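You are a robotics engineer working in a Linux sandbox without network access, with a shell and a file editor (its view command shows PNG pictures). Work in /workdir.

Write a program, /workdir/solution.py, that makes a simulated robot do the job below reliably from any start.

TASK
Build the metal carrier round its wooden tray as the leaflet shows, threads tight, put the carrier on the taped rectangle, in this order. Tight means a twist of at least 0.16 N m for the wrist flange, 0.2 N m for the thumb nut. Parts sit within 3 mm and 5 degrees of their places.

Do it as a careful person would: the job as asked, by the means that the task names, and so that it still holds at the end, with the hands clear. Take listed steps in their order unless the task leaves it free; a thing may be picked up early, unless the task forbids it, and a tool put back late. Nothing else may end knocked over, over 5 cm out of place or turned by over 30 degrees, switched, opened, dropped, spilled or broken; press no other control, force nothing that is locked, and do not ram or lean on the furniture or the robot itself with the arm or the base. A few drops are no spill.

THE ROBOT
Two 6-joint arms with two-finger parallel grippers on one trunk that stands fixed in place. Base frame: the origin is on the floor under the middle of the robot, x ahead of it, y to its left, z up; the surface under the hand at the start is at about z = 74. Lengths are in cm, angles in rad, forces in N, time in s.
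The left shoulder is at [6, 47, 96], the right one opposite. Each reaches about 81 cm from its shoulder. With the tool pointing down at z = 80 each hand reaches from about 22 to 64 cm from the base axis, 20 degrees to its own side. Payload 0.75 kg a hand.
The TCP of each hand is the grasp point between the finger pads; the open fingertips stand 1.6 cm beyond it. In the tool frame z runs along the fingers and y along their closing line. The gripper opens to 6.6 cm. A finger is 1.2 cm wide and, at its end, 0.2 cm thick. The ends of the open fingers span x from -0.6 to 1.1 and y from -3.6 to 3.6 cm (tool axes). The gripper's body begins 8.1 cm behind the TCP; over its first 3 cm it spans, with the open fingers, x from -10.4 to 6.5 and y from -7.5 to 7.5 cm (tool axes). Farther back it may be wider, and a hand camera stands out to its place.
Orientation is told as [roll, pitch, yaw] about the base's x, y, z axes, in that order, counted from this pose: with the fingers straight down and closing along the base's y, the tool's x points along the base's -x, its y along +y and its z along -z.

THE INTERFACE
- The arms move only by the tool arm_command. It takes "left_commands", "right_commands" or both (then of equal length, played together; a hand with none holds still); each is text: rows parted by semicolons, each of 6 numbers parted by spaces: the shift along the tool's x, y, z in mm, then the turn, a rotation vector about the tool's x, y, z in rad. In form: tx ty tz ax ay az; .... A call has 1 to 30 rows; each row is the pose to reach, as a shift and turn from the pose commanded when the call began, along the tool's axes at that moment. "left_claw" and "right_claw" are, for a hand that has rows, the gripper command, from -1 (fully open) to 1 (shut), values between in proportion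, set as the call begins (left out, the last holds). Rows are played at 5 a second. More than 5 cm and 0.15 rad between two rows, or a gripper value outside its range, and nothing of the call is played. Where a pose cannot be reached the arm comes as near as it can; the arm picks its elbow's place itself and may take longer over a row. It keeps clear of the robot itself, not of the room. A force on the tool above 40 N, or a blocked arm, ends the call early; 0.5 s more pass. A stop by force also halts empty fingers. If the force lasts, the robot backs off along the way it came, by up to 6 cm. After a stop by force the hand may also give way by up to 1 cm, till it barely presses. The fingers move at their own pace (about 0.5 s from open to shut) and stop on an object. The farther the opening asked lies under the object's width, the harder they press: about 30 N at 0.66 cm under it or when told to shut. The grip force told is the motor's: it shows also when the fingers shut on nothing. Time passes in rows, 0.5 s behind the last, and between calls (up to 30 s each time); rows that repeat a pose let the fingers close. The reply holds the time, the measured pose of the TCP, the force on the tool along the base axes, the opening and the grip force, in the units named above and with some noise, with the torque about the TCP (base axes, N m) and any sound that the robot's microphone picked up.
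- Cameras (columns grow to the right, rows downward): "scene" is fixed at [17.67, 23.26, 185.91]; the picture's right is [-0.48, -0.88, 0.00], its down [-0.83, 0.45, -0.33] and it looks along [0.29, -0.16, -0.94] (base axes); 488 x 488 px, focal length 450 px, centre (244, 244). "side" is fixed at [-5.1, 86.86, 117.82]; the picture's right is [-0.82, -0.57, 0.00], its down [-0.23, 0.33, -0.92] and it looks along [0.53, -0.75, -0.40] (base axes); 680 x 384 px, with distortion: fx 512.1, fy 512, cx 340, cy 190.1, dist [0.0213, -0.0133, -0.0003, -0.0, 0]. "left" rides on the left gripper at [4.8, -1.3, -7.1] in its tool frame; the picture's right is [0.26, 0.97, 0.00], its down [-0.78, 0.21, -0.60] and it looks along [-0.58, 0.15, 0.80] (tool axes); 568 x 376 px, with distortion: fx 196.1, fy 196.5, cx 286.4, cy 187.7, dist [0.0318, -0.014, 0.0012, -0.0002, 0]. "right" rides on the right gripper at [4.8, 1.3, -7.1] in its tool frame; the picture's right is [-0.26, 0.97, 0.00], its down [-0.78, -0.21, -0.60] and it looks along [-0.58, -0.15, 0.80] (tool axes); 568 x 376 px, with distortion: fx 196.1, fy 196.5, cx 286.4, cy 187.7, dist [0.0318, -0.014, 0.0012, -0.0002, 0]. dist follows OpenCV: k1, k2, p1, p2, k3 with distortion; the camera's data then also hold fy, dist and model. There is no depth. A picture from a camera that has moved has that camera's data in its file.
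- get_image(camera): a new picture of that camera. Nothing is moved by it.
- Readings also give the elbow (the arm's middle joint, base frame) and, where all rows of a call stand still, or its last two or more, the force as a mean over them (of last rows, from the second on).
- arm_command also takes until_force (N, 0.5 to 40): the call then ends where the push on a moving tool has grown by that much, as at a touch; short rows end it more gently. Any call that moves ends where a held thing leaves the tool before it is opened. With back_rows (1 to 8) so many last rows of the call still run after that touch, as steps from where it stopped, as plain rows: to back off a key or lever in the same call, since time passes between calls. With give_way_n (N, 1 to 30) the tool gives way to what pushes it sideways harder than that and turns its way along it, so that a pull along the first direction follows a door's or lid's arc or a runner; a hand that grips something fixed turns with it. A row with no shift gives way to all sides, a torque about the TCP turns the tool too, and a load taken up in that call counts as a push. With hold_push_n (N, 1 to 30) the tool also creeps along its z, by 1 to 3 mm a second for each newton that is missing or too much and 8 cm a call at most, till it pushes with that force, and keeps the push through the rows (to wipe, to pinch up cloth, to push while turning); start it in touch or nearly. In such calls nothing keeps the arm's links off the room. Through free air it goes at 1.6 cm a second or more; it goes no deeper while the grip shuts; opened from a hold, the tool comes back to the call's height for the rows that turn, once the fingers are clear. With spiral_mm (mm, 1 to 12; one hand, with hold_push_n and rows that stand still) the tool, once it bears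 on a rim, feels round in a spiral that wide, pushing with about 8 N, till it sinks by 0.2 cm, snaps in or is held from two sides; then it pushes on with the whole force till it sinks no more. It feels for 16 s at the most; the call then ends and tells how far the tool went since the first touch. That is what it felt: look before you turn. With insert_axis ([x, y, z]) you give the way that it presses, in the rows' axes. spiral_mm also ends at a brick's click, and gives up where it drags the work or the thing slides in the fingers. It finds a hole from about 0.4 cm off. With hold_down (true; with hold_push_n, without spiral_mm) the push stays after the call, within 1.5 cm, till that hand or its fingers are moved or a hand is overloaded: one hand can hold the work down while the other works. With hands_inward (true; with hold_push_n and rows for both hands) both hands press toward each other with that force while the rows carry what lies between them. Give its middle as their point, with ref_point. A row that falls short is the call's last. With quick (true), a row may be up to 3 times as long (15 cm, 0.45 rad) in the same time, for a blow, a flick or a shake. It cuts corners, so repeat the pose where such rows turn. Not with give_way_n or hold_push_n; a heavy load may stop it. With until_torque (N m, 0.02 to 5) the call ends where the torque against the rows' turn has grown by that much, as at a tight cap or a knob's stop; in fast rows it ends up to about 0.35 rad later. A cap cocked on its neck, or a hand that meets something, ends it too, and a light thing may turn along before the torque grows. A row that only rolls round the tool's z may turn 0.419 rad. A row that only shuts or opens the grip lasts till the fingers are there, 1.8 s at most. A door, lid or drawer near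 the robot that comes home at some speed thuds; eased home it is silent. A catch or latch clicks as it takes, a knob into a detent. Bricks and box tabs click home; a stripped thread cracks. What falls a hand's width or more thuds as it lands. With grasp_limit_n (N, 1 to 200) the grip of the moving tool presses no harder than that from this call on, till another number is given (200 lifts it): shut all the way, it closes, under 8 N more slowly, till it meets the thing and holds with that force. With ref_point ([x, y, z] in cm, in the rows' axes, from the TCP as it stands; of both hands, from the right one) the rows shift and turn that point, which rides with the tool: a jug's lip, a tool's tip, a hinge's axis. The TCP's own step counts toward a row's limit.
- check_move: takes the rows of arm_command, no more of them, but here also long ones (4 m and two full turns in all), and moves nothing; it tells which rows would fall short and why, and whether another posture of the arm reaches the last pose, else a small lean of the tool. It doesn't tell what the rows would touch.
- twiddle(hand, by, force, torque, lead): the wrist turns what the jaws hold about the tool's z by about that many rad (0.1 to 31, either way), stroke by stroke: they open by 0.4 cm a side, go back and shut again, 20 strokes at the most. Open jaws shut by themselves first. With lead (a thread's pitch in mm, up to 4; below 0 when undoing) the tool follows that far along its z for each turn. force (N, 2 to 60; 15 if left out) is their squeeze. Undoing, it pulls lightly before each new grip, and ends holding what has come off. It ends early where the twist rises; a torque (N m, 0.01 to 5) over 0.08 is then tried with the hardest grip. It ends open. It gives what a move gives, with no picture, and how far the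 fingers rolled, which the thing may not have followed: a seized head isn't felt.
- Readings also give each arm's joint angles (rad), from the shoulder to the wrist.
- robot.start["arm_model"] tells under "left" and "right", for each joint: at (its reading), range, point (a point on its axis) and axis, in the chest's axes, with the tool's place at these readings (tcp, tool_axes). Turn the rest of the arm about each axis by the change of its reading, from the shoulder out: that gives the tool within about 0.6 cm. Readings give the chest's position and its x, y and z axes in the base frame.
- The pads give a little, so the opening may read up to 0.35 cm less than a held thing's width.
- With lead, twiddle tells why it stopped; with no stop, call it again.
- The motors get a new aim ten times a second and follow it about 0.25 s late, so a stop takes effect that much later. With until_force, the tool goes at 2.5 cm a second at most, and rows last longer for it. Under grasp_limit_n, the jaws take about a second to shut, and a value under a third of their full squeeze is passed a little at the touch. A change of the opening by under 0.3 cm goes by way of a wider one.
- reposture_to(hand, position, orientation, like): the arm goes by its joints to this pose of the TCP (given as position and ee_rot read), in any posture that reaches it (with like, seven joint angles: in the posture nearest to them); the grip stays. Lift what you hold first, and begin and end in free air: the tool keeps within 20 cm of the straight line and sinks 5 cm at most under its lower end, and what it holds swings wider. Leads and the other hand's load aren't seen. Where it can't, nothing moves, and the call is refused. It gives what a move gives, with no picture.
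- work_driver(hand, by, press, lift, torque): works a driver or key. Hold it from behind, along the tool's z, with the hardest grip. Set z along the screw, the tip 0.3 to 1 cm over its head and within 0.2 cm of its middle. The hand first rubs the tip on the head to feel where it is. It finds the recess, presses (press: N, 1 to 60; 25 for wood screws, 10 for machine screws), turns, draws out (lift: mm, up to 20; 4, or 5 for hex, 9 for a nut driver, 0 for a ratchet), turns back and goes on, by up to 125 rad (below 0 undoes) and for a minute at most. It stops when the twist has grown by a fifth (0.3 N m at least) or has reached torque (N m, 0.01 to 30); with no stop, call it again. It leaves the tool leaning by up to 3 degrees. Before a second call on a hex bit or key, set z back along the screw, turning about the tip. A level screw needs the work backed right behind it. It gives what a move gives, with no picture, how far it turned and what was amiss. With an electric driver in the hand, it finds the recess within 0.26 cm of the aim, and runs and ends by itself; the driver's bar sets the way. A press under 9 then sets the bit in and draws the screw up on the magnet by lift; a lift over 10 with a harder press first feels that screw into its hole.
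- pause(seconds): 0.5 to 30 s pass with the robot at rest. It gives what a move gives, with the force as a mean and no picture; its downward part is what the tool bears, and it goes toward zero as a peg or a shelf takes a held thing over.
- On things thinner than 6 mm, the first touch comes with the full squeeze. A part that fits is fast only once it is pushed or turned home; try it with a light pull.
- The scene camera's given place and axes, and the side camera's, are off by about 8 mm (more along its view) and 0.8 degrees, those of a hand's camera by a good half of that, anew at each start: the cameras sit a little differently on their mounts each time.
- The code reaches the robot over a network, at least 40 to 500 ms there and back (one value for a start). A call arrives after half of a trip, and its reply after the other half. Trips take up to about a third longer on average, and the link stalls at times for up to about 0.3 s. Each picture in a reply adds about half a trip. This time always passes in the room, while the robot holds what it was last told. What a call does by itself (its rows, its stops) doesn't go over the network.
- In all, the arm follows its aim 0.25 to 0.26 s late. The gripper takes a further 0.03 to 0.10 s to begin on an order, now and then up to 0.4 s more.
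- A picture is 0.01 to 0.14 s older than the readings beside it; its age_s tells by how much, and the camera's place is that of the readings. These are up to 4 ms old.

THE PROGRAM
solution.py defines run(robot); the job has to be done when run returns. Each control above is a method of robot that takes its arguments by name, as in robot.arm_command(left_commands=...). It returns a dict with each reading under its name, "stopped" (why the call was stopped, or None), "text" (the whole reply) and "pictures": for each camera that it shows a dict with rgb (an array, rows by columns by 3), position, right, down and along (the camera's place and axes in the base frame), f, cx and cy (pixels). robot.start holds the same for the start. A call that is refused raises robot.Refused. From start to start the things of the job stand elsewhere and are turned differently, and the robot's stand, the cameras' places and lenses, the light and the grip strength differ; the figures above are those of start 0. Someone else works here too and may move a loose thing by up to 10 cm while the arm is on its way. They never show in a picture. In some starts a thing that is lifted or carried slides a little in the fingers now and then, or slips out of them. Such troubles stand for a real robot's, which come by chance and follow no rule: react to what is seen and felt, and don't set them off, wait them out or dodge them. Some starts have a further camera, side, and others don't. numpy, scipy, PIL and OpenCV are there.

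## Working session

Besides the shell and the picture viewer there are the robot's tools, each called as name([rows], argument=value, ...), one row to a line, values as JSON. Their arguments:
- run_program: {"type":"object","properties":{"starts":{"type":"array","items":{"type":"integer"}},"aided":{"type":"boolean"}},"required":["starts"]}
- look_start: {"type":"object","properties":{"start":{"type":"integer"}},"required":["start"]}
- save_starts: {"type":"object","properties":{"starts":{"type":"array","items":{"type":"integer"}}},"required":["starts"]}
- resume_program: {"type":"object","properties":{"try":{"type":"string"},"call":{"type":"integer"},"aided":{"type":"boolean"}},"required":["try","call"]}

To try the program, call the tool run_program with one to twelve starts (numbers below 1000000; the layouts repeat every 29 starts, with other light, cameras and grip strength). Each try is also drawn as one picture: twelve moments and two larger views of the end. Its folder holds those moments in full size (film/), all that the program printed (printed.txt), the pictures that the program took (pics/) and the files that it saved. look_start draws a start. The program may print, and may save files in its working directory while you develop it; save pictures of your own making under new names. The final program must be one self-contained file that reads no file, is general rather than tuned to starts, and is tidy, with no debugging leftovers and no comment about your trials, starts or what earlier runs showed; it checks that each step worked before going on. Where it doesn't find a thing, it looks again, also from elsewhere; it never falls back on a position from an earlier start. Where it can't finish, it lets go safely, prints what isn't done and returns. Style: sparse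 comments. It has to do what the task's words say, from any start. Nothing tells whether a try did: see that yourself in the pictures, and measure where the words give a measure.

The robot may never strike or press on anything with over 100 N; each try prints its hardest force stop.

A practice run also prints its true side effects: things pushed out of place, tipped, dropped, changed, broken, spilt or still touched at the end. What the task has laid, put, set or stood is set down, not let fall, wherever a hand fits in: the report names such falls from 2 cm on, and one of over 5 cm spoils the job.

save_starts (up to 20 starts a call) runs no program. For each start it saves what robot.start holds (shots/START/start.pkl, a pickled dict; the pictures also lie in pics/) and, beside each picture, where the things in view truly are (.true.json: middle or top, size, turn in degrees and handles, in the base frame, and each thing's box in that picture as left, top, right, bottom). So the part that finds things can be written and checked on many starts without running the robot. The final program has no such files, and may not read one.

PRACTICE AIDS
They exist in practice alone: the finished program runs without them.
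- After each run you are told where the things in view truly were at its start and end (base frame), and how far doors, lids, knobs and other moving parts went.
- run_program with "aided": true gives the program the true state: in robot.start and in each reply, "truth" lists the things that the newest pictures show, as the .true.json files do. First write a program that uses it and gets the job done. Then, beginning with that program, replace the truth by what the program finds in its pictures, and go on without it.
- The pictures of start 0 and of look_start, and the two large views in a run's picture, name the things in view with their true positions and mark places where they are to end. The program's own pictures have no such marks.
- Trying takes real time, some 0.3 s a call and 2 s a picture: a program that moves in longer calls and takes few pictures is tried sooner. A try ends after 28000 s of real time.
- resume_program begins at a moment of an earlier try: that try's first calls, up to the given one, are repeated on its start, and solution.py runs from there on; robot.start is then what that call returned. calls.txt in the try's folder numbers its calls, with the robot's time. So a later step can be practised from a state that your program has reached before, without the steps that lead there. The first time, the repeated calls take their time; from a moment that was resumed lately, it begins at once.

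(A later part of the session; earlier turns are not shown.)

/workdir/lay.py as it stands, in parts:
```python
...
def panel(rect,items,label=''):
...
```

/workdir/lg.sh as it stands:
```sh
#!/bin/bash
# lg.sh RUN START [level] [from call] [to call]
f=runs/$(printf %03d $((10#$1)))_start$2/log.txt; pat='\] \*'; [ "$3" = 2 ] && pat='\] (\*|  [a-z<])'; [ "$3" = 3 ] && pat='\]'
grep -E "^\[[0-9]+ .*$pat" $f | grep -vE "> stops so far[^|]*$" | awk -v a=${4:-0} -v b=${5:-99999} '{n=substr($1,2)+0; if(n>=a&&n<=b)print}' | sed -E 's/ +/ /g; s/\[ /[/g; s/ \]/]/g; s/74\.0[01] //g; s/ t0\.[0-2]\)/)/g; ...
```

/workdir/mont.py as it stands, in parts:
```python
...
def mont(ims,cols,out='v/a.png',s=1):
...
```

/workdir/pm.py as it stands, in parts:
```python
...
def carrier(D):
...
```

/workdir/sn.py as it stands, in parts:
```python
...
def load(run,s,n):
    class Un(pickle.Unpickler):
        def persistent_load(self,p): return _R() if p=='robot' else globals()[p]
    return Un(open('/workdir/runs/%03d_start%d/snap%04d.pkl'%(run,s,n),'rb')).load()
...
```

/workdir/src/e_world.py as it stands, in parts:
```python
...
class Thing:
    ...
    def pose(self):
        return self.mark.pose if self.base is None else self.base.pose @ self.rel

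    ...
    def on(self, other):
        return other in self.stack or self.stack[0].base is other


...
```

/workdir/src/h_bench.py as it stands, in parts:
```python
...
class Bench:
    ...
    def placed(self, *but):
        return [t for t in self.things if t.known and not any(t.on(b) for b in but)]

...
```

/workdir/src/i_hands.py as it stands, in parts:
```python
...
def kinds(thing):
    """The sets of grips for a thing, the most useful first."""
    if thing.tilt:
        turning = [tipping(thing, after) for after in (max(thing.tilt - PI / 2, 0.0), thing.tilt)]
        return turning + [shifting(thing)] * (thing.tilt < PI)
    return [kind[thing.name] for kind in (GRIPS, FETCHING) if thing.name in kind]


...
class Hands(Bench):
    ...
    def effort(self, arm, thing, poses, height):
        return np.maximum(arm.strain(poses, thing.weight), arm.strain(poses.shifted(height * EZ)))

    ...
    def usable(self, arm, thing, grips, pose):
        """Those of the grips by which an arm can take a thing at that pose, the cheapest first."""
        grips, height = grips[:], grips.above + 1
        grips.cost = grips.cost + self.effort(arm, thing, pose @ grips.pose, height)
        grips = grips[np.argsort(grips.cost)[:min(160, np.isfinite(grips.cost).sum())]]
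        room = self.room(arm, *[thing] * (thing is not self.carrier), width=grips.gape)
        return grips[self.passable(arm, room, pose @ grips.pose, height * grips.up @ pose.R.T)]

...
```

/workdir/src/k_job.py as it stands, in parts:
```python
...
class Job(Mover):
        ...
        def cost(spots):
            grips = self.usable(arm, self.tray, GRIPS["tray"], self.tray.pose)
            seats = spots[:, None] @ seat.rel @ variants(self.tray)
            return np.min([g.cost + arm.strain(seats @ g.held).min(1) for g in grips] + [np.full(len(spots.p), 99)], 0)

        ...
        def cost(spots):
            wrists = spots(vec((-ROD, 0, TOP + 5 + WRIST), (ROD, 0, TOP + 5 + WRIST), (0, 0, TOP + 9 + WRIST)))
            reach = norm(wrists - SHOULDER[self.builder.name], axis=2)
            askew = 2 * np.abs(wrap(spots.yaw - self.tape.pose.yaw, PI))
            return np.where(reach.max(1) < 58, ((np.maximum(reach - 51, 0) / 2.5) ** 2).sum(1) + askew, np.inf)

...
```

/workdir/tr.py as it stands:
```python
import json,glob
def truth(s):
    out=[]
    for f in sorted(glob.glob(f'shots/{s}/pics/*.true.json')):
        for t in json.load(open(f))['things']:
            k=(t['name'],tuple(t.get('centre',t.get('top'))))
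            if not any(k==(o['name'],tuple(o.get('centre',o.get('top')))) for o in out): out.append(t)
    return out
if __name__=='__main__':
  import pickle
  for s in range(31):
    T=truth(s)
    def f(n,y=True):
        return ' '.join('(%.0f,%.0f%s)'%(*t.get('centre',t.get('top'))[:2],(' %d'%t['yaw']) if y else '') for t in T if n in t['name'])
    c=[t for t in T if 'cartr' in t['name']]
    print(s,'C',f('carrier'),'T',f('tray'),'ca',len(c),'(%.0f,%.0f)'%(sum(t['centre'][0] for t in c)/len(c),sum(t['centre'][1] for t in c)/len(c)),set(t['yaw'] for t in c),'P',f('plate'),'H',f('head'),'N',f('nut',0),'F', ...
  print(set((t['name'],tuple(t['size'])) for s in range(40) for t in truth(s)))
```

```bash
cd /workdir && for s in 15 17 18 19 21 22 24 25 26 30 31 32; do echo "== $s"; W=170 ./lg.sh 17 $s 1 | grep -a "screwed\|wrench" | sed -E 's/^\[([0-9]+) [0-9]+s p[0-9]+\] \* /\1 /; s/\|[^]]*\]/]/; s/T\[([^ ]+) [^ ]+ /T[\1 /; s/ t0 H/ H/' | cut -c1-75 | paste -sd';' | cut -c1-900; done
```

```text
== 15
496 screwed nut (0.17,) [0.00 -0.00 0.17] T[-9.79 17.1] y165 H17.7 t0;630 screwed nut (-1.0,) [0.00 0.00 0.00] T[9.77 16.9] y-51 H17.8 t1;644 screwed nut () [0.00 0.00 0.09] T[-9.7 17.1] y-107 H17.7 t0;670 wrench nut 0.12 False T[-9.7 17.] y175 H17.7 t0;693 wrench nut 0.14 False T[-9.69 17.] y101 H17.7 t0;717 wrench nut 0.14 False T[-9.7 17.] y23 H17.7 t0;739 wrench nut 0.18 False T[-9.78 17.] y-48 H17.7 t0;762 wrench nut 0.19 False T[-9.69 17.] y-109 H17.7 t0;773 wrench nut 0.15 True T[9.75 16.9] y-52 H17.7 t0;788 wrench nut 0.37 True T[9.74 16.9] y-51 H17.7 t0;850 screwed flange (-1.0,) [0.00 -0.00 0.15] T[0.04 20.6] y136 H17.7 t0;869 wrench flange 0.30 True T[0.03 20.6] y116 H17.7 t0
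== 17
520 screwed nut (0.17,) [0.00 0.00 0.17] T[-9.71 17.1] y-104 H17.7 t0;608 screwed nut (-1.0,) [0.00 0.00 0.00] T[9.67 16.9] y-74 H17.8 t1;626 screwed nut () [0.00 0.00 0.09] T[-9.69 17.] y-21 H17.7 t0;652 wrench nut 0.12 False T[-9.71 17.] y-94 H17.7 t0;678 wrench nut 0.13 False T[-9.71 17.] y-173 H17.7 t0;703 wrench nut 0.12 False T[-9.69 17.] y116 H17.7 t0;727 wrench nut 0.16 False T[-9.71 17.] y39 H17.7 t0;744 wrench nut 0.38 True T[-9.71 16.9] y10 H17.7 t0;757 wrench nut 0.34 True T[9.64 16.9] y-73 H17.7 t0;829 screwed flange (-1.0,) [0.00 0.00 0.15] T[-0.02 20.6] y-117 H17.7 t0;847 wrench flange 0.34 True T[-0. 20.6] y-135 H17.7 t0
== 18
512 screwed nut (0.17,) [0.00 -0.00 0.17] T[-9.77 17.1] y-37 H17.7 t0;598 screwed nut (-1.0,) [0.00 -0.00 0.00] T[9.75 16.9] y-44 H17.8 t1;642 screwed nut () [0.00 0.00 0.00] T[-9.69 16.9] y-37 H17.7 t0;671 wrench nut 0.34 False T[-9.69 16.9] y-101 H17.7 t0;685 wrench nut 0.35 True T[-9.7 16.9] y-100 H17.7 t0;702 wrench nut 0.30 True T[9.75 16.9] y-44 H17.7 t0;777 screwed flange (-1.0,) [-0.00 -0.00 0.15] T[-0.03 20.6] y-91 H17.7 t0;797 wrench flange 0.28 True T[-0.04 20.6] y-105 H17.7 t0
== 19
535 screwed nut (0.17,) [-0.00 -0.00 0.17] T[-9.71 17.1] y-104 H17.7 t0;624 screwed nut (-1.0,) [0.00 -0.00 0.01] T[9.61 16.9] y-168 H17.8 t1;656 screwed nut () [0.00 0.00 0.00] T[-9.68 16.9] y-33 H17.7 t0;681 wrench nut 0.21 False T[-9.77 16.9] y-93 H17.7 t0;697 wrench nut 0.36 True T[-9.69 16.9] y-97 H17.7 t0;712 wrench nut 0.33 True T[9.73 16.9] y-168 H17.7 t0;766 screwed flange (-1.0,) [0.00 -0.00 0.15] T[0.02 20.6] y-79 H17.7 t0;780 wrench flange 0.29 True T[-0.03 20.6] y-89 H17.7 t0
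== 21
513 screwed nut (0.17,) [-0.00 0.00 0.17] T[-9.68 17.1] y172 H17.7 t0;597 screwed nut (-1.0,) [0.00 0.00 0.00] T[9.69 16.9] y79 H17.8 t1;624 screwed nut () [0.00 0.00 0.00] T[-9.71 16.9] y-117 H17.7 t0;633 TROUBLE the fingers do not get round the nut come_to<poise<wrench<tight;651 wrench nut 0.20 True T[-9.72 16.9] y-121 H17.7 t0;668 wrench nut 0.19 True T[-9.61 16.9] y-123 H17.7 t0;687 wrench nut 0.22 True T[-9.71 16.9] y-124 H17.7 t0;699 wrench nut 0.13 True T[9.73 16.9] y79 H17.7 t0;711 wrench nut 0.18 True T[9.67 16.9] y79 H17.7 t0;722 wrench nut 0.12 True T[9.67 16.9] y79 H17.7 t0;742 wrench nut 0.30 True T[9.67 16.9] y78 H17.7 t0;819 screwed flange (-1.0,) [-0.00 -0.00 0.15] T[-0.05 20.6] y-61 H17.7 t0;836 wrench flange 0.34 True T[-0.07 20.6] y-75 H17.7 t0
== 22
433 screwed nut (0.17,) [-0.00 -0.00 0.17] T[-9.73 17.1] y115 H17.7 t0;519 screwed nut (-1.0,) [0.00 0.00 0.00] T[9.68 16.9] y163 H17.8 t1;542 screwed nut () [-0.00 -0.00 0.04] T[-9.63 17.] y-7 H17.7 t0;571 wrench nut 0.20 False T[-9.73 17.] y-75 H17.7 t0;594 wrench nut 0.20 True T[-9.65 17.] y-150 H17.7 t0;616 wrench nut 0.26 True T[-9.75 16.9] y160 H17.7 t0;630 wrench nut 0.24 True T[9.68 16.9] y163 H17.7 t0;724 screwed flange (-1.0,) [-0.00 -0.00 0.15] T[-0.07 20.6] y84 H17.7 t0;738 wrench flange 0.27 True T[-0.07 20.6] y69 H17.7 t0
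== 24
642 screwed nut (0.17,) [0.00 0.00 0.17] T[-9.74 17.1] y-76 H17.7 t0;725 screwed nut (-1.0,) [0.00 0.00 0.00] T[9.72 16.9] y-124 H17.8 t1;757 screwed nut () [0.00 0.00 0.00] T[-9.67 16.9] y-56 H17.7 t0;781 wrench nut 0.31 True T[-9.67 16.9] y-112 H17.7 t0;796 wrench nut 0.27 True T[9.63 16.9] y-124 H17.7 t0;878 screwed flange (-1.0,) [0.00 0.00 0.15] T[0.04 20.6] y22 H17.7 t0;904 wrench flange 0.29 True T[0.08 20.6] y3 H17.7 t0
== 25
579 screwed nut (0.17,) [0.00 -0.00 0.17] T[-9.7 17.1] y-14 H17.7 t0;642 screwed nut (-1.0,) [-0.00 -0.00 0.01] T[9.67 16.9] y-70 H17.8 t1;673 screwed nut () [0.00 0.00 0.00] T[-9.73 16.9] y-3 H17.7 t0;699 wrench nut 0.32 True T[-9.65 16.9] y-46 H17.7 t0;717 wrench nut 0.21 True T[9.66 16.9] y-70 H17.7 t0;773 screwed flange (-1.0,) [0.00 -0.00 0.15] T[-0.01 20.6] y174 H17.7 t0;793 wrench flange 0.38 True T[-0.08 20.6] y156 H17.7 t0
== 26
450 screwed nut (0.17,) [0.00 -0.00 0.17] T[-9.67 17.1] y-37 H17.7 t0;539 screwed nut (-1.0,) [0.00 0.00 0.00] T[9.72 16.9] y-42 H17.8 t1;555 screwed nut () [0.00 -0.00 0.15] T[-9.76 17.1] y-122 H17.8 t0;584 wrench nut 0.15 False T[-9.7 17.1] y161 H17.8 t0;608 wrench nut 0.12 False T[-9.62 17.1] y87 H17.7 t0;631 wrench nut 0.15 False T[-9.7 17.] y8 H17.7 t0;654 wrench nut 0.18 False T[-9.69 17.] y-63 H17.7 t0;676 wrench nut 0.20 False T[-9.69 17.] y-123 H17.7 t0;691 wrench nut 0.25 True T[9.69 16.9] y-42 H17.7 t0;781 screwed flange (-1.0,) [0.00 -0.00 0.15] T[-0.02 20.6] y62 H17.7 t0;797 wrench flange 0.29 True T[-0.04 20.6] y48 H17.7 t0
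== 30
502 screwed nut (0.17,) [0.00 -0.00 0.17] T[-9.64 17.1] y75 H17.7 t0;587 screwed nut (-1.0,) [0.00 -0.00 0.01] T[9.66 16.9] y-61 H17.8 t1;619 screwed nut () [0.00 0.00 0.00] T[-9.7 16.9] y102 H17.7 t0;649 wrench nut 0.30 False T[-9.74 16.9] y59 H17.7 t0;663 wrench nut 0.32 True T[-9.66 16.9] y58 H17.7 t0;678 wrench nut 0.32 True T[9.68 16.9] y-61 H17.7 t0;754 screwed flange (-1.0,) [0.00 -0.00 0.15] T[-0.1 20.6] y67 H17.7 t0;776 wrench flange 0.29 True T[-0.01 20.6] y47 H17.7 t0
== 31
530 screwed nut (0.17,) [-0.00 -0.00 0.17] T[-9.73 17.1] y33 H17.7 t0;628 screwed nut (-1.0,) [0.00 0.00 0.01] T[9.68 16.9] y-3 H17.8 t1;654 screwed nut () [0.00 0.00 0.00] T[-9.63 16.9] y109 H17.7 t0;681 wrench nut 0.25 False T[-9.73 16.9] y31 H17.7 t0;703 wrench nut 0.26 True T[-9.72 16.9] y11 H17.7 t0;715 wrench nut 0.34 True T[9.69 16.9] y-3 H17.7 t0;792 screwed flange (-1.0,) [-0.00 0.00 0.15] T[-0.09 20.6] y134 H17.7 t0;814 wrench flange 0.31 True T[-0.01 20.6] y115 H17.7 t0
== 32
547 screwed nut (0.17,) [-0.00 0.00 0.17] T[-9.64 17.1] y61 H17.7 t0;631 screwed nut (-1.0,) [0.00 0.00 0.00] T[9.67 16.9] y-91 H17.8 t1;656 screwed nut () [-0.00 0.00 0.06] T[-9.74 17.] y34 H17.7 t0;683 wrench nut 0.14 False T[-9.74 17.] y-45 H17.7 t0;709 wrench nut 0.16 False T[-9.6 17.] y-108 H17.7 t0;733 wrench nut 0.17 False T[-9.66 17.] y-167 H17.7 t0;756 wrench nut 0.21 False T[-9.6 17.] y134 H17.7 t0;778 wrench nut 0.28 True T[-9.74 16.9] y104 H17.7 t0;791 wrench nut 0.26 True T[9.66 16.9] y-90 H17.7 t0;861 screwed flange (-1.0,) [-0.00 0.00 0.15] T[0.05 20.6] y37 H17.7 t0;883 wrench flange 0.28 True T[0.07 20.6] y20 H17.7 t0
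```

```bash
cd /workdir && W=170 ./lg.sh 17 31 1 | cut -c1-170 | grep -v "installed cart\|take left cart\|screwed\|wrench" | head -70
```

```text
[0 0s p0] * STEP 0 finding the parts
[50 95s p23] * STEP 1 room for the tray
[50 95s p23] * STEP 2 the tray
[50 95s p23] * take left tray (40.04 26.71 y99.9) lean15 skew0 cost0.2
[66 123s p28] * TROUBLE the tray is not where it should be measure<sight<align<aim<insert<lodge<install<persist
[72 134s p30] * TROUBLE the tray is not where it should be measure<sight<align<aim<insert<lodge<install<persist
[78 145s p32] * TROUBLE the tray is not where it should be measure<sight<align<aim<insert<lodge<install<persist
[84 157s p34] * TROUBLE the tray is not where it should be measure<sight<align<aim<insert<lodge<install<persist
[90 168s p36] * TROUBLE the tray is not where it should be measure<sight<align<aim<insert<lodge<install<persist
[106 206s p40] * TROUBLE the tray is not where it should be measure<set_down<put_aside<way_in<align<aim<insert<lodge<install<persist
[108 208s p41] * take left tray (41.61 25.86 73.95 y12.5) lean15 skew0 cost0.1
[160 290s p59] * installed tray [0.10 0.14 -0.09|-0.0 0.3 0.3] T[0.12 0.12 1.5] y0 t0
[160 290s p59] * STEP 3 room for building
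[163 302s p60] * take left nut (31.51 6.39 y0.0) lean0 skew0 cost0.0
[179 327s p64] * set_down nut (29.50 -1.00 y0.0) -> (29.50 -1.10 73.92 y-0.2)
[194 358s p68] * drag (49.55 0.65 y-96.8) for (39.50 21.00 y-96.8) -> (40.61 20.74 74.08 y-92.4) [([39.6, 20.9, 82.9], -92.0)]
[194 358s p68] * STEP 4 the cartridges
[316 552s p98] * STEP 5 the side plates
[316 552s p98] * take left plate (55.22 41.32 75.00 y4.2) lean0 skew0 cost0.6
[346 595s p110] * installed plate [0.17 0.03 0.07|-0.1 1.3 0.1] T[-8.03 0.02 7.9] y0 t0
[346 595s p110] * take left plate (60.19 41.74 75.00 y4.2) lean15 skew0 cost1.8
[389 660s p122] * installed plate [0.03 -0.02 0.04|0.1 -0.0 -0.2] T[8.08 -0.02 7.9] y-180 t0
[389 660s p122] * STEP 6 the head
[389 660s p122] * take right head (61.54 -37.16 y64.2) lean15 skew0 cost0.4
[406 696s p126] * set_down head (39.50 -5.00 y120.0) -> (39.67 -4.80 74.02 y120.0)
[406 696s p126] * take left head (39.67 -4.80 74.02 y120.0) lean-30 skew0 cost1.4
[470 801s p142] * installed head [-0.07 0.09 0.10|0.2 -0.1 0.5] T[-0.13 0.1 17.7] y0 t0
[470 801s p142] * STEP 7 the thumb nuts
[470 801s p142] * take left nut (29.39 -0.94 y-0.2) lean0 skew0 cost0.1
[497 844s p148] * installed nut [0.02 -0.08 0.59|-0.2 -0.1 -0.0] T[-9.63 0.06 17.5] y146 t0
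[530 914s p153] * take right nut (48.86 -22.46 y-0.1) lean-15 skew0 cost0.2
[549 945s p157] * set_down nut (33.50 3.00 y30.0) -> (33.68 3.09 y30.0)
[549 945s p157] * take left nut (33.68 3.09 y30.0) lean0 skew0 cost0.0
[583 1003s p164] * installed nut [0.05 -0.11 0.43|-1.5 0.1 0.0] T[9.78 -0.06 17.5] y-30 t0
[716 1246s p178] * STEP 8 the flange
[716 1246s p178] * take left flange (65.64 15.40 y-0.8) lean35 skew0 cost1.8
[736 1276s p182] * set_down flange (53.50 23.00 y-60.0) -> (53.78 23.09 73.86 y-60.2)
[736 1276s p182] * take left flange (53.78 23.09 73.86 y-60.2) lean0 skew0 cost0.2
[759 1313s p188] * installed flange [-0.06 -0.05 0.35|1.0 -0.5 0.0] T[-0.01 0.1 21.1] y111 t0
[815 1404s p197] * STEP 9 the couplers
[815 1404s p197] * take left coupler (55.46 29.61 y0.2) lean0 skew0 cost0.0
[854 1461s p202] * click True w2.59 F[-0. -2. 3.] T[-5.51 0.13 20.1] y161 t0
[858 1465s p203] * installed coupler [-0.02 0.04 -0.10|0.0 -0.0 0.0] T[-5.51 0.13 20.1] y161 t0
[858 1465s p203] * TROUBLE the coupler cannot be brought to its place fetch<install<persist
[858 1465s p203] * TROUBLE the coupler cannot be brought to its place fetch<install<persist
[858 1465s p203] * TROUBLE the coupler cannot be brought to its place fetch<install<persist
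[858 1465s p203] * TROUBLE the coupler cannot be brought to its place fetch<install<persist
[858 1465s p203] * TROUBLE the coupler cannot be brought to its place fetch<install<persist
[858 1465s p203] * TROUBLE the coupler cannot be brought to its place fetch<install<persist
[858 1465s p203] * TROUBLE the coupler cannot be brought to its place
```

```bash
cd /workdir && cat cl.py; python cl.py 17 21 690 742 | cut -c1-150
```

```text
# cl.py RUN START from to : calls with width, force, position
import sys,pickle,numpy as np
d=pickle.load(open('/workdir/runs/%03d_start%s/data.pkl'%(int(sys.argv[1]),sys.argv[2]),'rb'))
for i in range(int(sys.argv[3]),int(sys.argv[4])+1):
    k,a,r=d['calls'][i-1]
    if k=='get_image': print(i,'pic',a['camera']); continue
    h='left' if 'left_commands' in a else 'right'
    rows=a[h+'_commands'].split(';'); last=np.array(rows[-1].split(),float)
    print(i,'%.1f'%r['time'],h[0],len(rows),np.round(last[:3]).astype(int),{k.replace(h+'_',''):round(v,2) for k,v in a.items() if 'commands' not in k} or '',np.round(r[h+'_position'],1),'w%.2f g%.0f'%(r[h+'_gripper_width'],r[h+'_finger_force']),np.round(r[h+'_force']).astype(int),(r['stopped'] or '')[:70],r.get('heard') or '')
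690 pic left
691 1181.8 l 3 [ 2  0 11]  [30.9  4.8 93.8] w3.36 g0 [ 2 -3  6]  
692 1183.6 l 6 [ 0  1 16]  [30.9  4.7 92.2] w3.36 g0 [ 3 -4  6]  
693 1184.7 l 2 [ -1   1 -10]  [30.8  4.8 92.1] w3.36 g0 [ 4 -6  2]  
694 1186.3 l 5 [-2 -2 -3] {'claw': 1.0} [30.8  4.8 92.1] w2.43 g28 [ 4 -5  0]  
695 1188.3 l 7 [0 0 0]  [30.8  4.7 92.1] w2.50 g28 [-2  1 -3]  
696 1189.5 l 3 [ 0 -2  0]  [30.7  4.6 92.1] w2.43 g28 [-7  8 -1]  
697 1190.6 l 2 [ 0  0 -1]  [30.7  4.6 92.1] w2.43 g28 [-1  0  1]  
698 1192.0 l 4 [0 0 0] {'grasp_limit_n': 200, 'claw': 0.0} [30.8  4.6 92.2] w3.35 g0 [ 2 -2  0]  
699 1194.0 l 7 [ -2  -2 -38]  [30.9  4.6 94.9] w3.35 g0 [-2  1 -8]  
700 1196.0 l 7 [ 4  3 23]  [30.9  4.7 94.8] w3.35 g0 [-2  5  1]  
701 pic left
702 1197.6 l 3 [-1  2 12]  [30.9  4.7 93.8] w3.35 g0 [ 1 -3  6]  
703 1199.2 l 5 [ 1  0 16]  [30.9  4.7 92.2] w3.35 g0 [ 2 -3  6]  
704 1200.2 l 2 [  0  -1 -10]  [30.8  4.7 92. ] w3.35 g0 [  7 -10   2]  
705 1201.9 l 5 [-2 -2 -2] {'claw': 1.0} [30.8  4.7 92. ] w2.47 g28 [-1  0  0]  
706 1203.9 l 7 [0 0 0]  [30.8  4.8 92.1] w2.49 g28 [-9 14 -8]  
707 1205.9 l 7 [0 0 0]  [30.8  4.8 92.1] w2.51 g28 [-8 12 -6]  
708 1207.1 l 3 [ 0 -2  0]  [30.8  4.6 92.1] w2.44 g28 [-6  9 -5]  
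709 1208.2 l 2 [ 0  1 -1]  [30.8  4.6 92.1] w2.44 g28 [-2  0  0]  
710 1209.6 l 4 [0 0 0] {'grasp_limit_n': 200, 'claw': 0.0} [30.8  4.6 92.1] w3.26 g0 [-2  1 -3]  
711 1211.6 l 7 [ -2  -2 -39]  [30.9  4.5 94.9] w3.26 g0 [-1  2 -8]  
712 1214.0 l 9 [ 5  4 25]  [30.9  4.9 94.9] w3.26 g0 [ 1 -4  6]  
713 pic left
714 1215.8 l 3 [ 1  0 11]  [31.   4.8 93.6] w3.26 g0 [ 3 -2  5]  
715 1216.8 l 2 [ -1  -1 -12]  [30.9  4.8 93.6] w3.26 g0 [ 5 -9  2]  
716 1218.6 l 6 [ 1  2 28]  [30.9  4.9 92. ] w3.26 g0 [-1  2  4]  
717 1220.2 l 5 [ -3  -1 -11] {'claw': 1.0} [30.8  4.9 92. ] w2.44 g28 [ 4 -8  2]  
718 1222.3 l 7 [0 0 0]  [30.8  4.9 92. ] w2.48 g28 [-7  9 -2]  
719 1223.5 l 3 [ 0 -2  0]  [30.8  4.7 92. ] w2.41 g28 [-8 10 -2]  
720 1224.5 l 2 [0 0 0]  [30.8  4.7 92. ] w2.41 g28 [-1 -1  0]  
721 1226.1 l 4 [0 0 0] {'grasp_limit_n': 200, 'claw': 0.0} [30.8  4.7 92. ] w3.35 g0 [-1 -1 -2]  
722 1228.2 l 7 [ -2  -2 -38]  [30.8  4.7 94.6] w3.35 g0 [-2  2 -8]  
723 1230.2 l 7 [ 1  2 19]  [30.9  4.8 94.6] w3.35 g0 [-5  7 -1]  
724 pic left
725 1231.8 l 3 [ 3  3 14]  [30.8  4.8 93.7] w3.35 g0 [ 2 -3  6]  
726 1233.5 l 5 [ 0  1 16]  [30.8  4.9 92.1] w3.35 g0 [ 2 -4  4]  
727 1235.1 l 5 [ -2  -2 -12] {'claw': 1.0} [30.8  4.9 92.1] w2.47 g28 [ 6 -9  5]  
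728 1237.1 l 7 [0 0 0]  [30.8  4.9 92.1] w2.50 g28 [-5  9 -6]  
729 1239.1 l 7 [0 0 0]  [30.8  4.8 92.1] w2.50 g28 [-6  8 -7]  
730 1241.2 l 7 [0 0 0]  [30.7  4.8 92.1] w2.50 g28 [-3  3 -5]  
731 1243.2 l 7 [0 0 0]  [30.7  4.8 92.1] w2.46 g28 [-5  9 -6]  
732 1245.2 l 7 [0 0 0]  [30.7  4.8 92.1] w2.45 g28 [-3  4 -4]  
733 1247.2 l 7 [0 0 0]  [30.7  4.7 92.2] w2.48 g28 [-4  5 -6]  
734 1249.2 l 7 [0 0 0]  [30.6  4.7 92.2] w2.46 g28 [-3  4 -5]  
735 1251.2 l 7 [0 0 0]  [30.6  4.7 92.2] w2.46 g28 [-4  5 -4]  
736 1253.3 l 7 [0 0 0]  [30.6  4.6 92.2] w2.47 g28 [-6  8 -7]  
737 1255.3 l 7 [0 0 0]  [30.6  4.6 92.2] w2.43 g28 [-6  7 -5]  
738 1257.3 l 7 [0 0 0]  [30.5  4.6 92.2] w2.47 g28 [-2  2 -3]  
739 1258.5 l 3 [ 0 -2  0]  [30.4  4.4 92.2] w2.43 g28 [ 1 -3 -2]  
740 1259.5 l 2 [-1  0 -1]  [30.4  4.4 92.2] w2.43 g28 [ 3 -7  2]  
741 1261.0 l 4 [0 0 0] {'grasp_limit_n': 200, 'claw': 0.0} [30.4  4.4 92.2] w3.35 g0 [ 2 -6  1]  
742 1263.0 l 7 [ -3   2 -38]  [30.5  4.5 94.8] w3.35 g0 [-1  1 -7]  
```

```bash
cd /workdir && grep -n "def nut_shape" -A22 src/c_parts.py; grep -n "def flange_shape" -A18 src/c_parts.py; grep -n "def finger_shape" -A25 src/c_parts.py; grep -n "^TIP\|TIP =" src/*.py; grep -a -o "heard[^;]*" runs/017_start*/log.txt | cut -d: -f2 | sort | uniq -c | sort -rn | head
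```

```text
166:def nut_shape(r=1.26, z=1.5, hole=0.34, under=0.53, boss=0.73):
167-    S = round_shape(r, z, BRASS)
168-    S.post(0, (under, z), r, ends=(0.5, 1))
169-    S.post(0, (0, under), boss, 0.5, ends=(0.8, 0))
170-    S.ring((0, 0, z), hole, 1.5)
171-    S.ring((0, 0, 0), hole, 1.5)
172-    return S
173-
174-
175-def flange_shape(r=2.1, z=3.6, under=2.55, stem=1.08, hole=0.44):
176-    S = round_shape(r, z, GREY)
177-    S.post(0, (under, z), r, 0.6, ends=(0.4, 1))
178-    S.post(0, (0, under), stem, 0.5, ends=(0.4, 0))
179-    S.ring((0, 0, 0), hole, 1.5)
180-    return S
181-
182-
183-def coupler_shape(r=0.77, z=2.9, sleeve=1.25, neck=0.67, collar=0.75, under=2.42, hole=0.32, bore=0.48):
184-    S = round_shape(r, z, BLUE)
185-    S.post(0, (0, sleeve), r, 0.6, ends=(0.6, 0.3))
186-    S.post(0, (sleeve, under), neck, 0.6, ends=(0, 0))
187-    S.post(0, (under, z), collar, ends=(1, 1))
188-    S.ring((0, 0, z), hole)
175:def flange_shape(r=2.1, z=3.6, under=2.55, stem=1.08, hole=0.44):
176-    S = round_shape(r, z, GREY)
177-    S.post(0, (under, z), r, 0.6, ends=(0.4, 1))
178-    S.post(0, (0, under), stem, 0.5, ends=(0.4, 0))
179-    S.ring((0, 0, 0), hole, 1.5)
180-    return S
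181-
182-
183-def coupler_shape(r=0.77, z=2.9, sleeve=1.25, neck=0.67, collar=0.75, under=2.42, hole=0.32, bore=0.48):
184-    S = round_shape(r, z, BLUE)
185-    S.post(0, (0, sleeve), r, 0.6, ends=(0.6, 0.3))
186-    S.post(0, (sleeve, under), neck, 0.6, ends=(0, 0))
187-    S.post(0, (under, z), collar, ends=(1, 1))
188-    S.ring((0, 0, z), hole)
189-    S.ring((0, 0, 0), bore)
190-    return S
191-
192-
193-def tape_shape(x=16.5, y=12.5, band=1.2):
219:def finger_shape(width):
220-    S = Shape()
221-    for s in SIDES:
222-        def at(x, z, out=0.0):
223-            return vec(x, s * (width / 2 + 0.1 - 0.107 * z + out), z)
224-        S.line(at(0.89, 1.5), at(-0.04, 1.5), 2)
225-        S.line(at(-0.04, 1.5), at(-2.29, -4.5))
226-        S.line(at(0.3, -0.21), at(-1.49, -5), 0.6)
227-        S.line(at(0.3, -0.21), at(1.07, -4.16), 0.6)
228-        S.line(at(0.89, 1.5, 0.3), at(1.65, -2.35, 1.6))
229-        S.solid([at(x, z, out) for xs, z, thick in (((-0.04, 0.89), 1.5, 0.3), ((-3.04, 2.8), -6.5, 3.1))
230-                 for x in xs for out in (0, thick)])
231-    return S
232-
233-
234-@functools.cache
235-def hand_shape(width):
236-    """What hides things from the other cameras."""
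237-    S = Shape().add(finger_shape(width), Pose())
238-    S.block((-3.5, 6.5), (-7.5, 7.5), (-12, -6.5), 0)
239-    S.block((-10.4, 3.5), (-3.5, 3.5), (-24, -8.5), 0)
240-    return S
241-
242-
243-@functools.cache
244-def hand_balls(hand, width):
src/c_parts.py:215:TIP = vec(0.43, 0, 1.5)
     22 heard
```

```bash
cd /workdir && cat > tw.py <<'E'
# tw.py RUN START from to: roll, twist, width in each grip
import sys,pickle,numpy as np
from scipy.spatial.transform import Rotation as Ro
d=pickle.load(open('/workdir/runs/%03d_start%s/data.pkl'%(int(sys.argv[1]),sys.argv[2]),'rb'))
line=''
for i in range(int(sys.argv[3]),int(sys.argv[4])+1):
    k,a,r=d['calls'][i-1]
    if k=='get_image' or 'left_commands' not in a: continue
    if a.get('left_claw')==1:
        if line: print(line)
        line='%d g%.0f:'%(i,r['left_finger_force']); q0=r['left_joint angles'][-1]
    if line and r['left_finger_force']>5:
        line+=' %d/%d/%d'%(np.degrees(r['left_joint angles'][-1]-q0),100*r['left_moment'][2],round(100*r['left_gripper_width'])%100)+('!' if r['stopped'] else '')
print(line)
E
python tw.py 17 21 598 742; echo; python tw.py 17 15 615 790; echo; python tw.py 17 25 630 720
```

```text
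611 g28: 0/3/49 -318/7/43
620 g28: 0/4/45 -324/-10/45! -324/-9/45
642 g28: 0/-4/51 -5/9/43 -10/12/45 -15/25/44 -21/26/46 -27/20/49 -48/25/46 -48/-2/46
659 g28: 0/-9/50 -5/10/50 -10/10/47 -16/13/44 -21/28/44 -27/23/49 -48/28/45 -48/-7/45
678 g28: 0/2/49 -5/16/49 -11/6/49 -16/14/43 -21/28/42 -27/27/46 -48/25/46 -49/2/46
694 g28: 0/1/43 -4/30/50 -26/23/43 -26/3/43
705 g28: 0/2/47 -4/28/49 -10/19/51 -31/37/44 -31/2/44
717 g28: 0/5/44 -4/30/48 -26/20/41 -26/5/41
727 g28: 0/3/47 -4/31/50 -10/27/50 -16/15/50 -22/5/46 -27/25/45 -32/34/48 -38/25/46 -44/17/46 -50/6/47 -56/19/43 -60/37/47 -83/11/43 -83/4/43

616 g34: 0/0/50 -326/8/50
621 g33: 0/3/49 -326/0/49
626 g33: 0/3/45 -268/-14/43! -267/-10/43
640 g33: 0/-4/44 -274/-18/44! -273/-6/44
653 g34: 0/-8/45 -4/14/45 -10/9/45 -15/15/46 -21/14/46 -27/13/46 -32/14/46 -38/13/46 -44/15/46 -49/13/46 -55/16/46 -61/19/46 -66/16/46 -72/15/46 -78/16/46 -78/-9/46
676 g33: 0/-9/45 -4/11/45 -10/18/44 -16/14/44 -21/14/44 -27/16/44 -33/12/44 -39/11/44 -44/15/44 -50/12/44 -55/20/44 -61/15/44 -67/15/44 -73/19/44 -78/10/44 -78/-5/44
700 g33: 0/-8/48 -4/16/48 -10/12/48 -16/17/48 -21/19/48 -27/18/48 -32/18/48 -38/14/48 -44/19/48 -50/14/48 -55/17/48 -61/17/48 -66/18/48 -72/19/48 -78/17/48 -78/-6/48
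722 g33: 0/-3/46 -4/12/43 -11/4/43 -16/14/43 -21/12/43 -27/23/43 -33/14/43 -39/14/43 -44/19/43 -50/15/43 -56/15/43 -61/20/43 -67/21/43 -72/23/43 -78/23/43 -78/-8/43
745 g33: 0/1/50 -4/17/50 -10/23/50 -16/14/50 -21/23/50 -27/17/50 -33/22/50 -38/17/50 -44/23/50 -50/21/50 -55/21/50 -61/25/50 -67/19/49 -73/18/44 -78/19/43 -78/4/43
768 g33: 0/1/45 -4/35/50 -25/52/43 -25/-7/43
778 g33: 0/4/48 -4/35/50 -10/23/49 -16/12/44 -21/28/43 -26/49/44 -32/34/48 -54/43/47 -54/8/47

633 g32: 0/-1/46 -326/3/47
638 g33: 0/0/48 -190/-16/48! -190/-15/48
655 g33: 0/3/46 -312/5/46
662 g33: 0/-7/47 -325/11/47
669 g33: 0/2/50 -78/-16/50! -77/-16/50
683 g33: 0/-7/48 -4/17/48 -10/13/48 -16/15/48 -21/13/49 -27/21/49 -33/21/49 -38/20/49 -44/17/49 -50/16/48 -56/-3/44 -61/10/43 -66/35/43 -71/40/45 -71/2/45
710 g33: 0/-4/49 -5/-7/44 -10/15/41 -15/38/45 -37/33/36 -37/1/36
```

```bash
cd /workdir && cat sn.py; ls runs/017_start31/ runs/017_start15 | head -70 | paste -sd' '; cat t2.py | head -30; cat dry.py | head -70
```

```text
from dev import *
class _R: Refused=ValueError
def load(run,s,n):
    class Un(pickle.Unpickler):
        def persistent_load(self,p): return _R() if p=='robot' else globals()[p]
    return Un(open('/workdir/runs/%03d_start%d/snap%04d.pkl'%(run,s,n),'rb')).load()
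def nearest(B,arm,q=None,k=4):
    q=arm.angles if q is None else q
    balls=[np.c_[(arm.pose.inv@t.pose)(t.shape.balls()[:,:3]),t.shape.balls()[:,3]] for t in B.placed() if t.on(arm)]
    c,r=arm_balls(arm.name,q,arm.width,balls); tool=chain(arm.name,q)[0]; out=[]
    for t in B.placed(arm):
        if len(t.shape.boxes):
            g=box_gaps(boxes_of([(t.shape,t.pose)]),c[:,None],r[:,None]); i=g.argmin(); out.append((round(float(g[i]),2),t.name,np.round(tool.inv(c[i]),1),np.round(t.pose.inv(c[i]),1)))
    return sorted(out,key=lambda o:o[0])[:k]
runs/017_start15: calls.txt data.pkl film film.png log.txt pics printed.txt snap0037.pkl snap0089.pkl snap0120.pkl snap0179.pkl snap0297.pkl snap0366.pkl snap0442.pkl snap0789.pkl snap0870.pkl snap0898.pkl solution.py  runs/017_start31/: calls.txt data.pkl film film.png log.txt pics printed.txt snap0050.pkl snap0066.pkl snap0072.pkl snap0078.pkl snap0084.pkl snap0090.pkl snap0106.pkl snap0160.pkl snap0194.pkl snap0316.pkl snap0389.pkl snap0470.pkl snap0716.pkl snap0815.pkl snap0858.pkl solution.py
from dry import *
def mk(s):
    st=start(s); L=layout(s)
    class R: start=st; Refused=ValueError
    B=Job(R()); rect=L['rectangle'][0]; x,y=rect.p[:2]
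    B.table=vec((x-15.3,y-31),(x+55.5,y-31),(x+55.5,y+97),(x-15.3,y+97)); cnt={}
    for t in B.things:
        if t.name in L:
            T=L[t.name][cnt.get(t.name,0)]; cnt[t.name]=cnt.get(t.name,0)+1
            if t.name=='pad' and T.R[1,0]>0: T=T@Pose(R=Rz(PI))
            t.stand(T)
    B.leaflet.stand(flat(x+36,y+30,0)); return B
if __name__=='__main__':
  for s in range(29):
    B=mk(s); arm=B.left; out=[]
    for c in B.cartridges:
        room=B.room(arm,c,width=2.9); best=[]
        for sk in (0,6,12,18):
            G=Grips([(x, 0, -0.08) for x in (-0.8, -2, -3.2, 0.2)], ENDS, LEANS, 1.85, 2.9, 1.6, vec(0.43, 0, 1.3),(-sk,sk))
            u=B.usable(arm,c,G,c.pose); best.append(len(u.cost))
        if best[0]<8: out.append((B.cartridges.index(c),best,round(float(min(box_gaps(boxes_of([(p.shape,p.pose)]),c.pose(vec((-3,0,9),(0,0,9))),0) for p in B.plates)),1)))
    print(s,out,'tray',len(B.usable(arm,B.tray,GRIPS['tray'],B.tray.pose).cost))
# kinematic dry run of the planners on the true layouts
from dev import *
import lay,ba,traceback
from lay import layout,panel,put,uv
def dry(s,verbose=False,jitter=0,seed=0):
    st=start(s); L=layout(s); log_=[]; rs=np.random.default_rng(seed)
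    class R: start=st; Refused=ValueError
    B=Job(R()); rect=L['rectangle'][0]; x,y=rect.p[:2]
    B.table=vec((x-15.3,y-31),(x+55.5,y-31),(x+55.5,y+97),(x-15.3,y+97))
    cnt={}
    for t in B.things:
        if t.name in L:
            T=L[t.name][cnt.get(t.name,0)]; cnt[t.name]=cnt.get(t.name,0)+1
            if t.name=='pad' and T.R[1,0]>0: T=T@Pose(R=Rz(PI))
            t.stand(T)
    B.leaflet.stand(flat(x+36,y+30,0))
    if jitter:
        t=B.loose()[rs.integers(6)]; sp=B.free_spots(t); d=norm(sp.p-t.pose.p,axis=1); sp=sp[(d<10)&(d>4)]
        if len(sp.p): t.stand(sp[rs.integers(len(sp.p))])
    stat=dict(rows=0,maxs=0)
    for a in B.arms:
        a.cov=a.cov*1e-3
        a.learn=lambda:None
        def play(aims,opening=None,a=a,**o):
            stat['rows']+=len(aims.p)+2.5; a.aim=aims[-1]
            if opening is not None: a.width=opening if opening>0 else a.pending; a.squeeze=30*(opening==0)
            return True
        def follow(legs,step=3.2,free=True,a=a,f=a.follow,**o):
            assert all(np.isfinite(l).all() for l in legs); f(legs,step,False); a.q=legs[-1][-1]; stat['maxs']=max(stat['maxs'],stretch(a.name,chain(a.name,np.vstack(legs))[0]).max()); return True
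        a.play=play; a.follow=follow
    def come_to(arm,thing,grip,f=B.come_to):
        arm.pending=grip.width; R=grip.held.R
        log_.append('%s:%s%s%s'%(arm.name[0].upper(),thing.name[:4],'/%d'%round(np.degrees(np.arcsin(R[2,0]))) if abs(R[2,0])>.01 else '','s%d'%round(np.degrees(grip.skew))+('e%.0f'%abs(grip.pose(grip.pad)[1])) if grip.skew and thing.name!='carrier' else '')+'(%.0f)'%grip.cost); f(arm,thing,grip)
    B.come_to=come_to; B.picture=lambda e:None; B.spot=B.measure=lambda *a,**k:True; B.review=lambda:None; B.confirm=lambda t:True
    B.screw=B.tighten=lambda *a:None; B.click=lambda a,s:setattr(a,"snapped",True) or True; B.prepare=lambda:None; B.feel=lambda *a:None
    shots=[]; trails=[]
    def snap(n):
        im=panel(rect,[(t.name,t.pose) for t in B.placed()],'%d %s'%(s,n))
        for T in trails: put(im,*T,col=(0,0,255),fill=False)
        trails.clear(); shots.append(im)
    def sd(arm,target,f=B.set_down): trails.append((B.holding(arm).name,target)); f(arm,target)
    B.set_down=sd
    def rec(tr): log_.append('!'+str(tr)); raise tr
    B.recover=rec
    t0=time.process_time()
    try:
        for n,f in B.steps():
            f(); log_.append('|')
            if n=='room for building': log_.append('S2(%.0f,%.0f,%.0f)'%(*B.carrier.pose.p[:2],np.degrees(B.carrier.pose.yaw)))
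            if n in('room for building','the couplers'): snap(n)
    except Exception as e:
        log_.append('FAIL '+n+' '+repr(e)); snap('fail')
        if not isinstance(e,Trouble) or verbose: traceback.print_exc()
    print(s,'cpu %.0f t %.0f maxs %.1f'%(time.process_time()-t0,stat['rows']*.2,stat['maxs']),' '.join(log_).replace('| |','|'),flush=True)
    return shots,B
if __name__=='__main__':
    from multiprocessing import Pool
    S=[int(a) for a in sys.argv[1:]] or range(29)
    def one(s): return dry(s,len(S)==1)[0]
    with Pool(2) as P: out=P.map(one,S,1)
    mont([i for o in out for i in (o+o)[:2]],4 if len(S)<15 else 6,'v/a.png',1 if len(S)<15 else .8)
```

```bash
cd /workdir && cat > x.py <<'E'
from sn import *
from lay import panel,put
ims=[]
for s,ns in((31,(194,815,858)),(15,(179,870,898))):
  for n in ns:
    B=load(17,s,n); t=[c for c in B.couplers if not c.on(B.carrier) and c.mark]; t=max(t,key=lambda c:c.pose.p[0]+0*c.pose.p[1])
    print(s,n,'carrier',np.round(B.carrier.pose.p,1),round(np.degrees(B.carrier.pose.yaw)),'coupler',np.round(t.pose.p,1))
    for arm in B.arms:
        for k in kinds(t):
            u=B.usable(arm,t,k,t.pose); c=k.cost+B.effort(arm,t,t.pose@k.pose,k.above+1)
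            print('   ',arm.name,'finite',np.isfinite(c).sum(),'usable',len(u.cost),np.round(u.cost[:3],1),np.round(arm.x[:6],3) if k is kinds(t)[0] else '')
    ims.append(panel(B.tape.pose,[(t.name,t.pose) for t in B.placed() if t.name!='leaflet'],'%d %d'%(s,n)))
mont(ims,3,'v/a.png',1)
E
python x.py
```

```text
31 194 carrier [40.6 20.7 74.1] -92 coupler [64.2 -2.  74. ]
    left finite 0 usable 0 [] [-0.006 -0.002 -0.007  0.033 -0.001  0.029]
    left finite 0 usable 0 [] 
    right finite 0 usable 0 [] [-0.007 -0.     0.002  0.006 -0.001  0.033]
    right finite 0 usable 0 [] 
31 815 carrier [39.9 21.9 74. ] -114 coupler [64.1 -1.9 74. ]
    left finite 0 usable 0 [] [-0.008 -0.003 -0.004  0.033 -0.003  0.027]
    left finite 0 usable 0 [] 
    right finite 0 usable 0 [] [-0.007  0.001  0.002  0.009 -0.004  0.029]
    right finite 0 usable 0 [] 
31 858 carrier [40.  21.9 74. ] -114 coupler [64.1 -1.9 74. ]
    left finite 0 usable 0 [] [-0.008 -0.002 -0.006  0.033 -0.003  0.027]
    left finite 0 usable 0 [] 
    right finite 0 usable 0 [] [-0.007  0.001  0.002  0.009 -0.004  0.029]
    right finite 0 usable 0 [] 
15 179 carrier [38.1 10.  74. ] 6 coupler [68.7 10.8 74. ]
    left finite 0 usable 0 [] [ 0.006 -0.011  0.011  0.011 -0.019 -0.021]
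    left finite 1 usable 0 [] 
    right finite 0 usable 0 [] [ 0.006  0.004 -0.009 -0.044  0.035 -0.071]
    right finite 0 usable 0 [] 
15 870 carrier [38.2  9.9 74. ] -6 coupler [68.8 10.7 74. ]
    left finite 0 usable 0 [] [ 0.005 -0.004  0.004  0.011 -0.022 -0.019]
    left finite 3 usable 1 [4.4] 
    right finite 0 usable 0 [] [ 0.005  0.004 -0.01  -0.041  0.033 -0.069]
    right finite 0 usable 0 [] 
15 898 carrier [38.2 10.  74. ] -6 coupler [69.  10.6 73.9]
    left finite 0 usable 0 [] [ 0.006 -0.004  0.003  0.011 -0.021 -0.02 ]
    left finite 0 usable 0 [] 
    right finite 0 usable 0 [] [ 0.005  0.003 -0.008 -0.041  0.033 -0.069]
    right finite 0 usable 0 [] 
```

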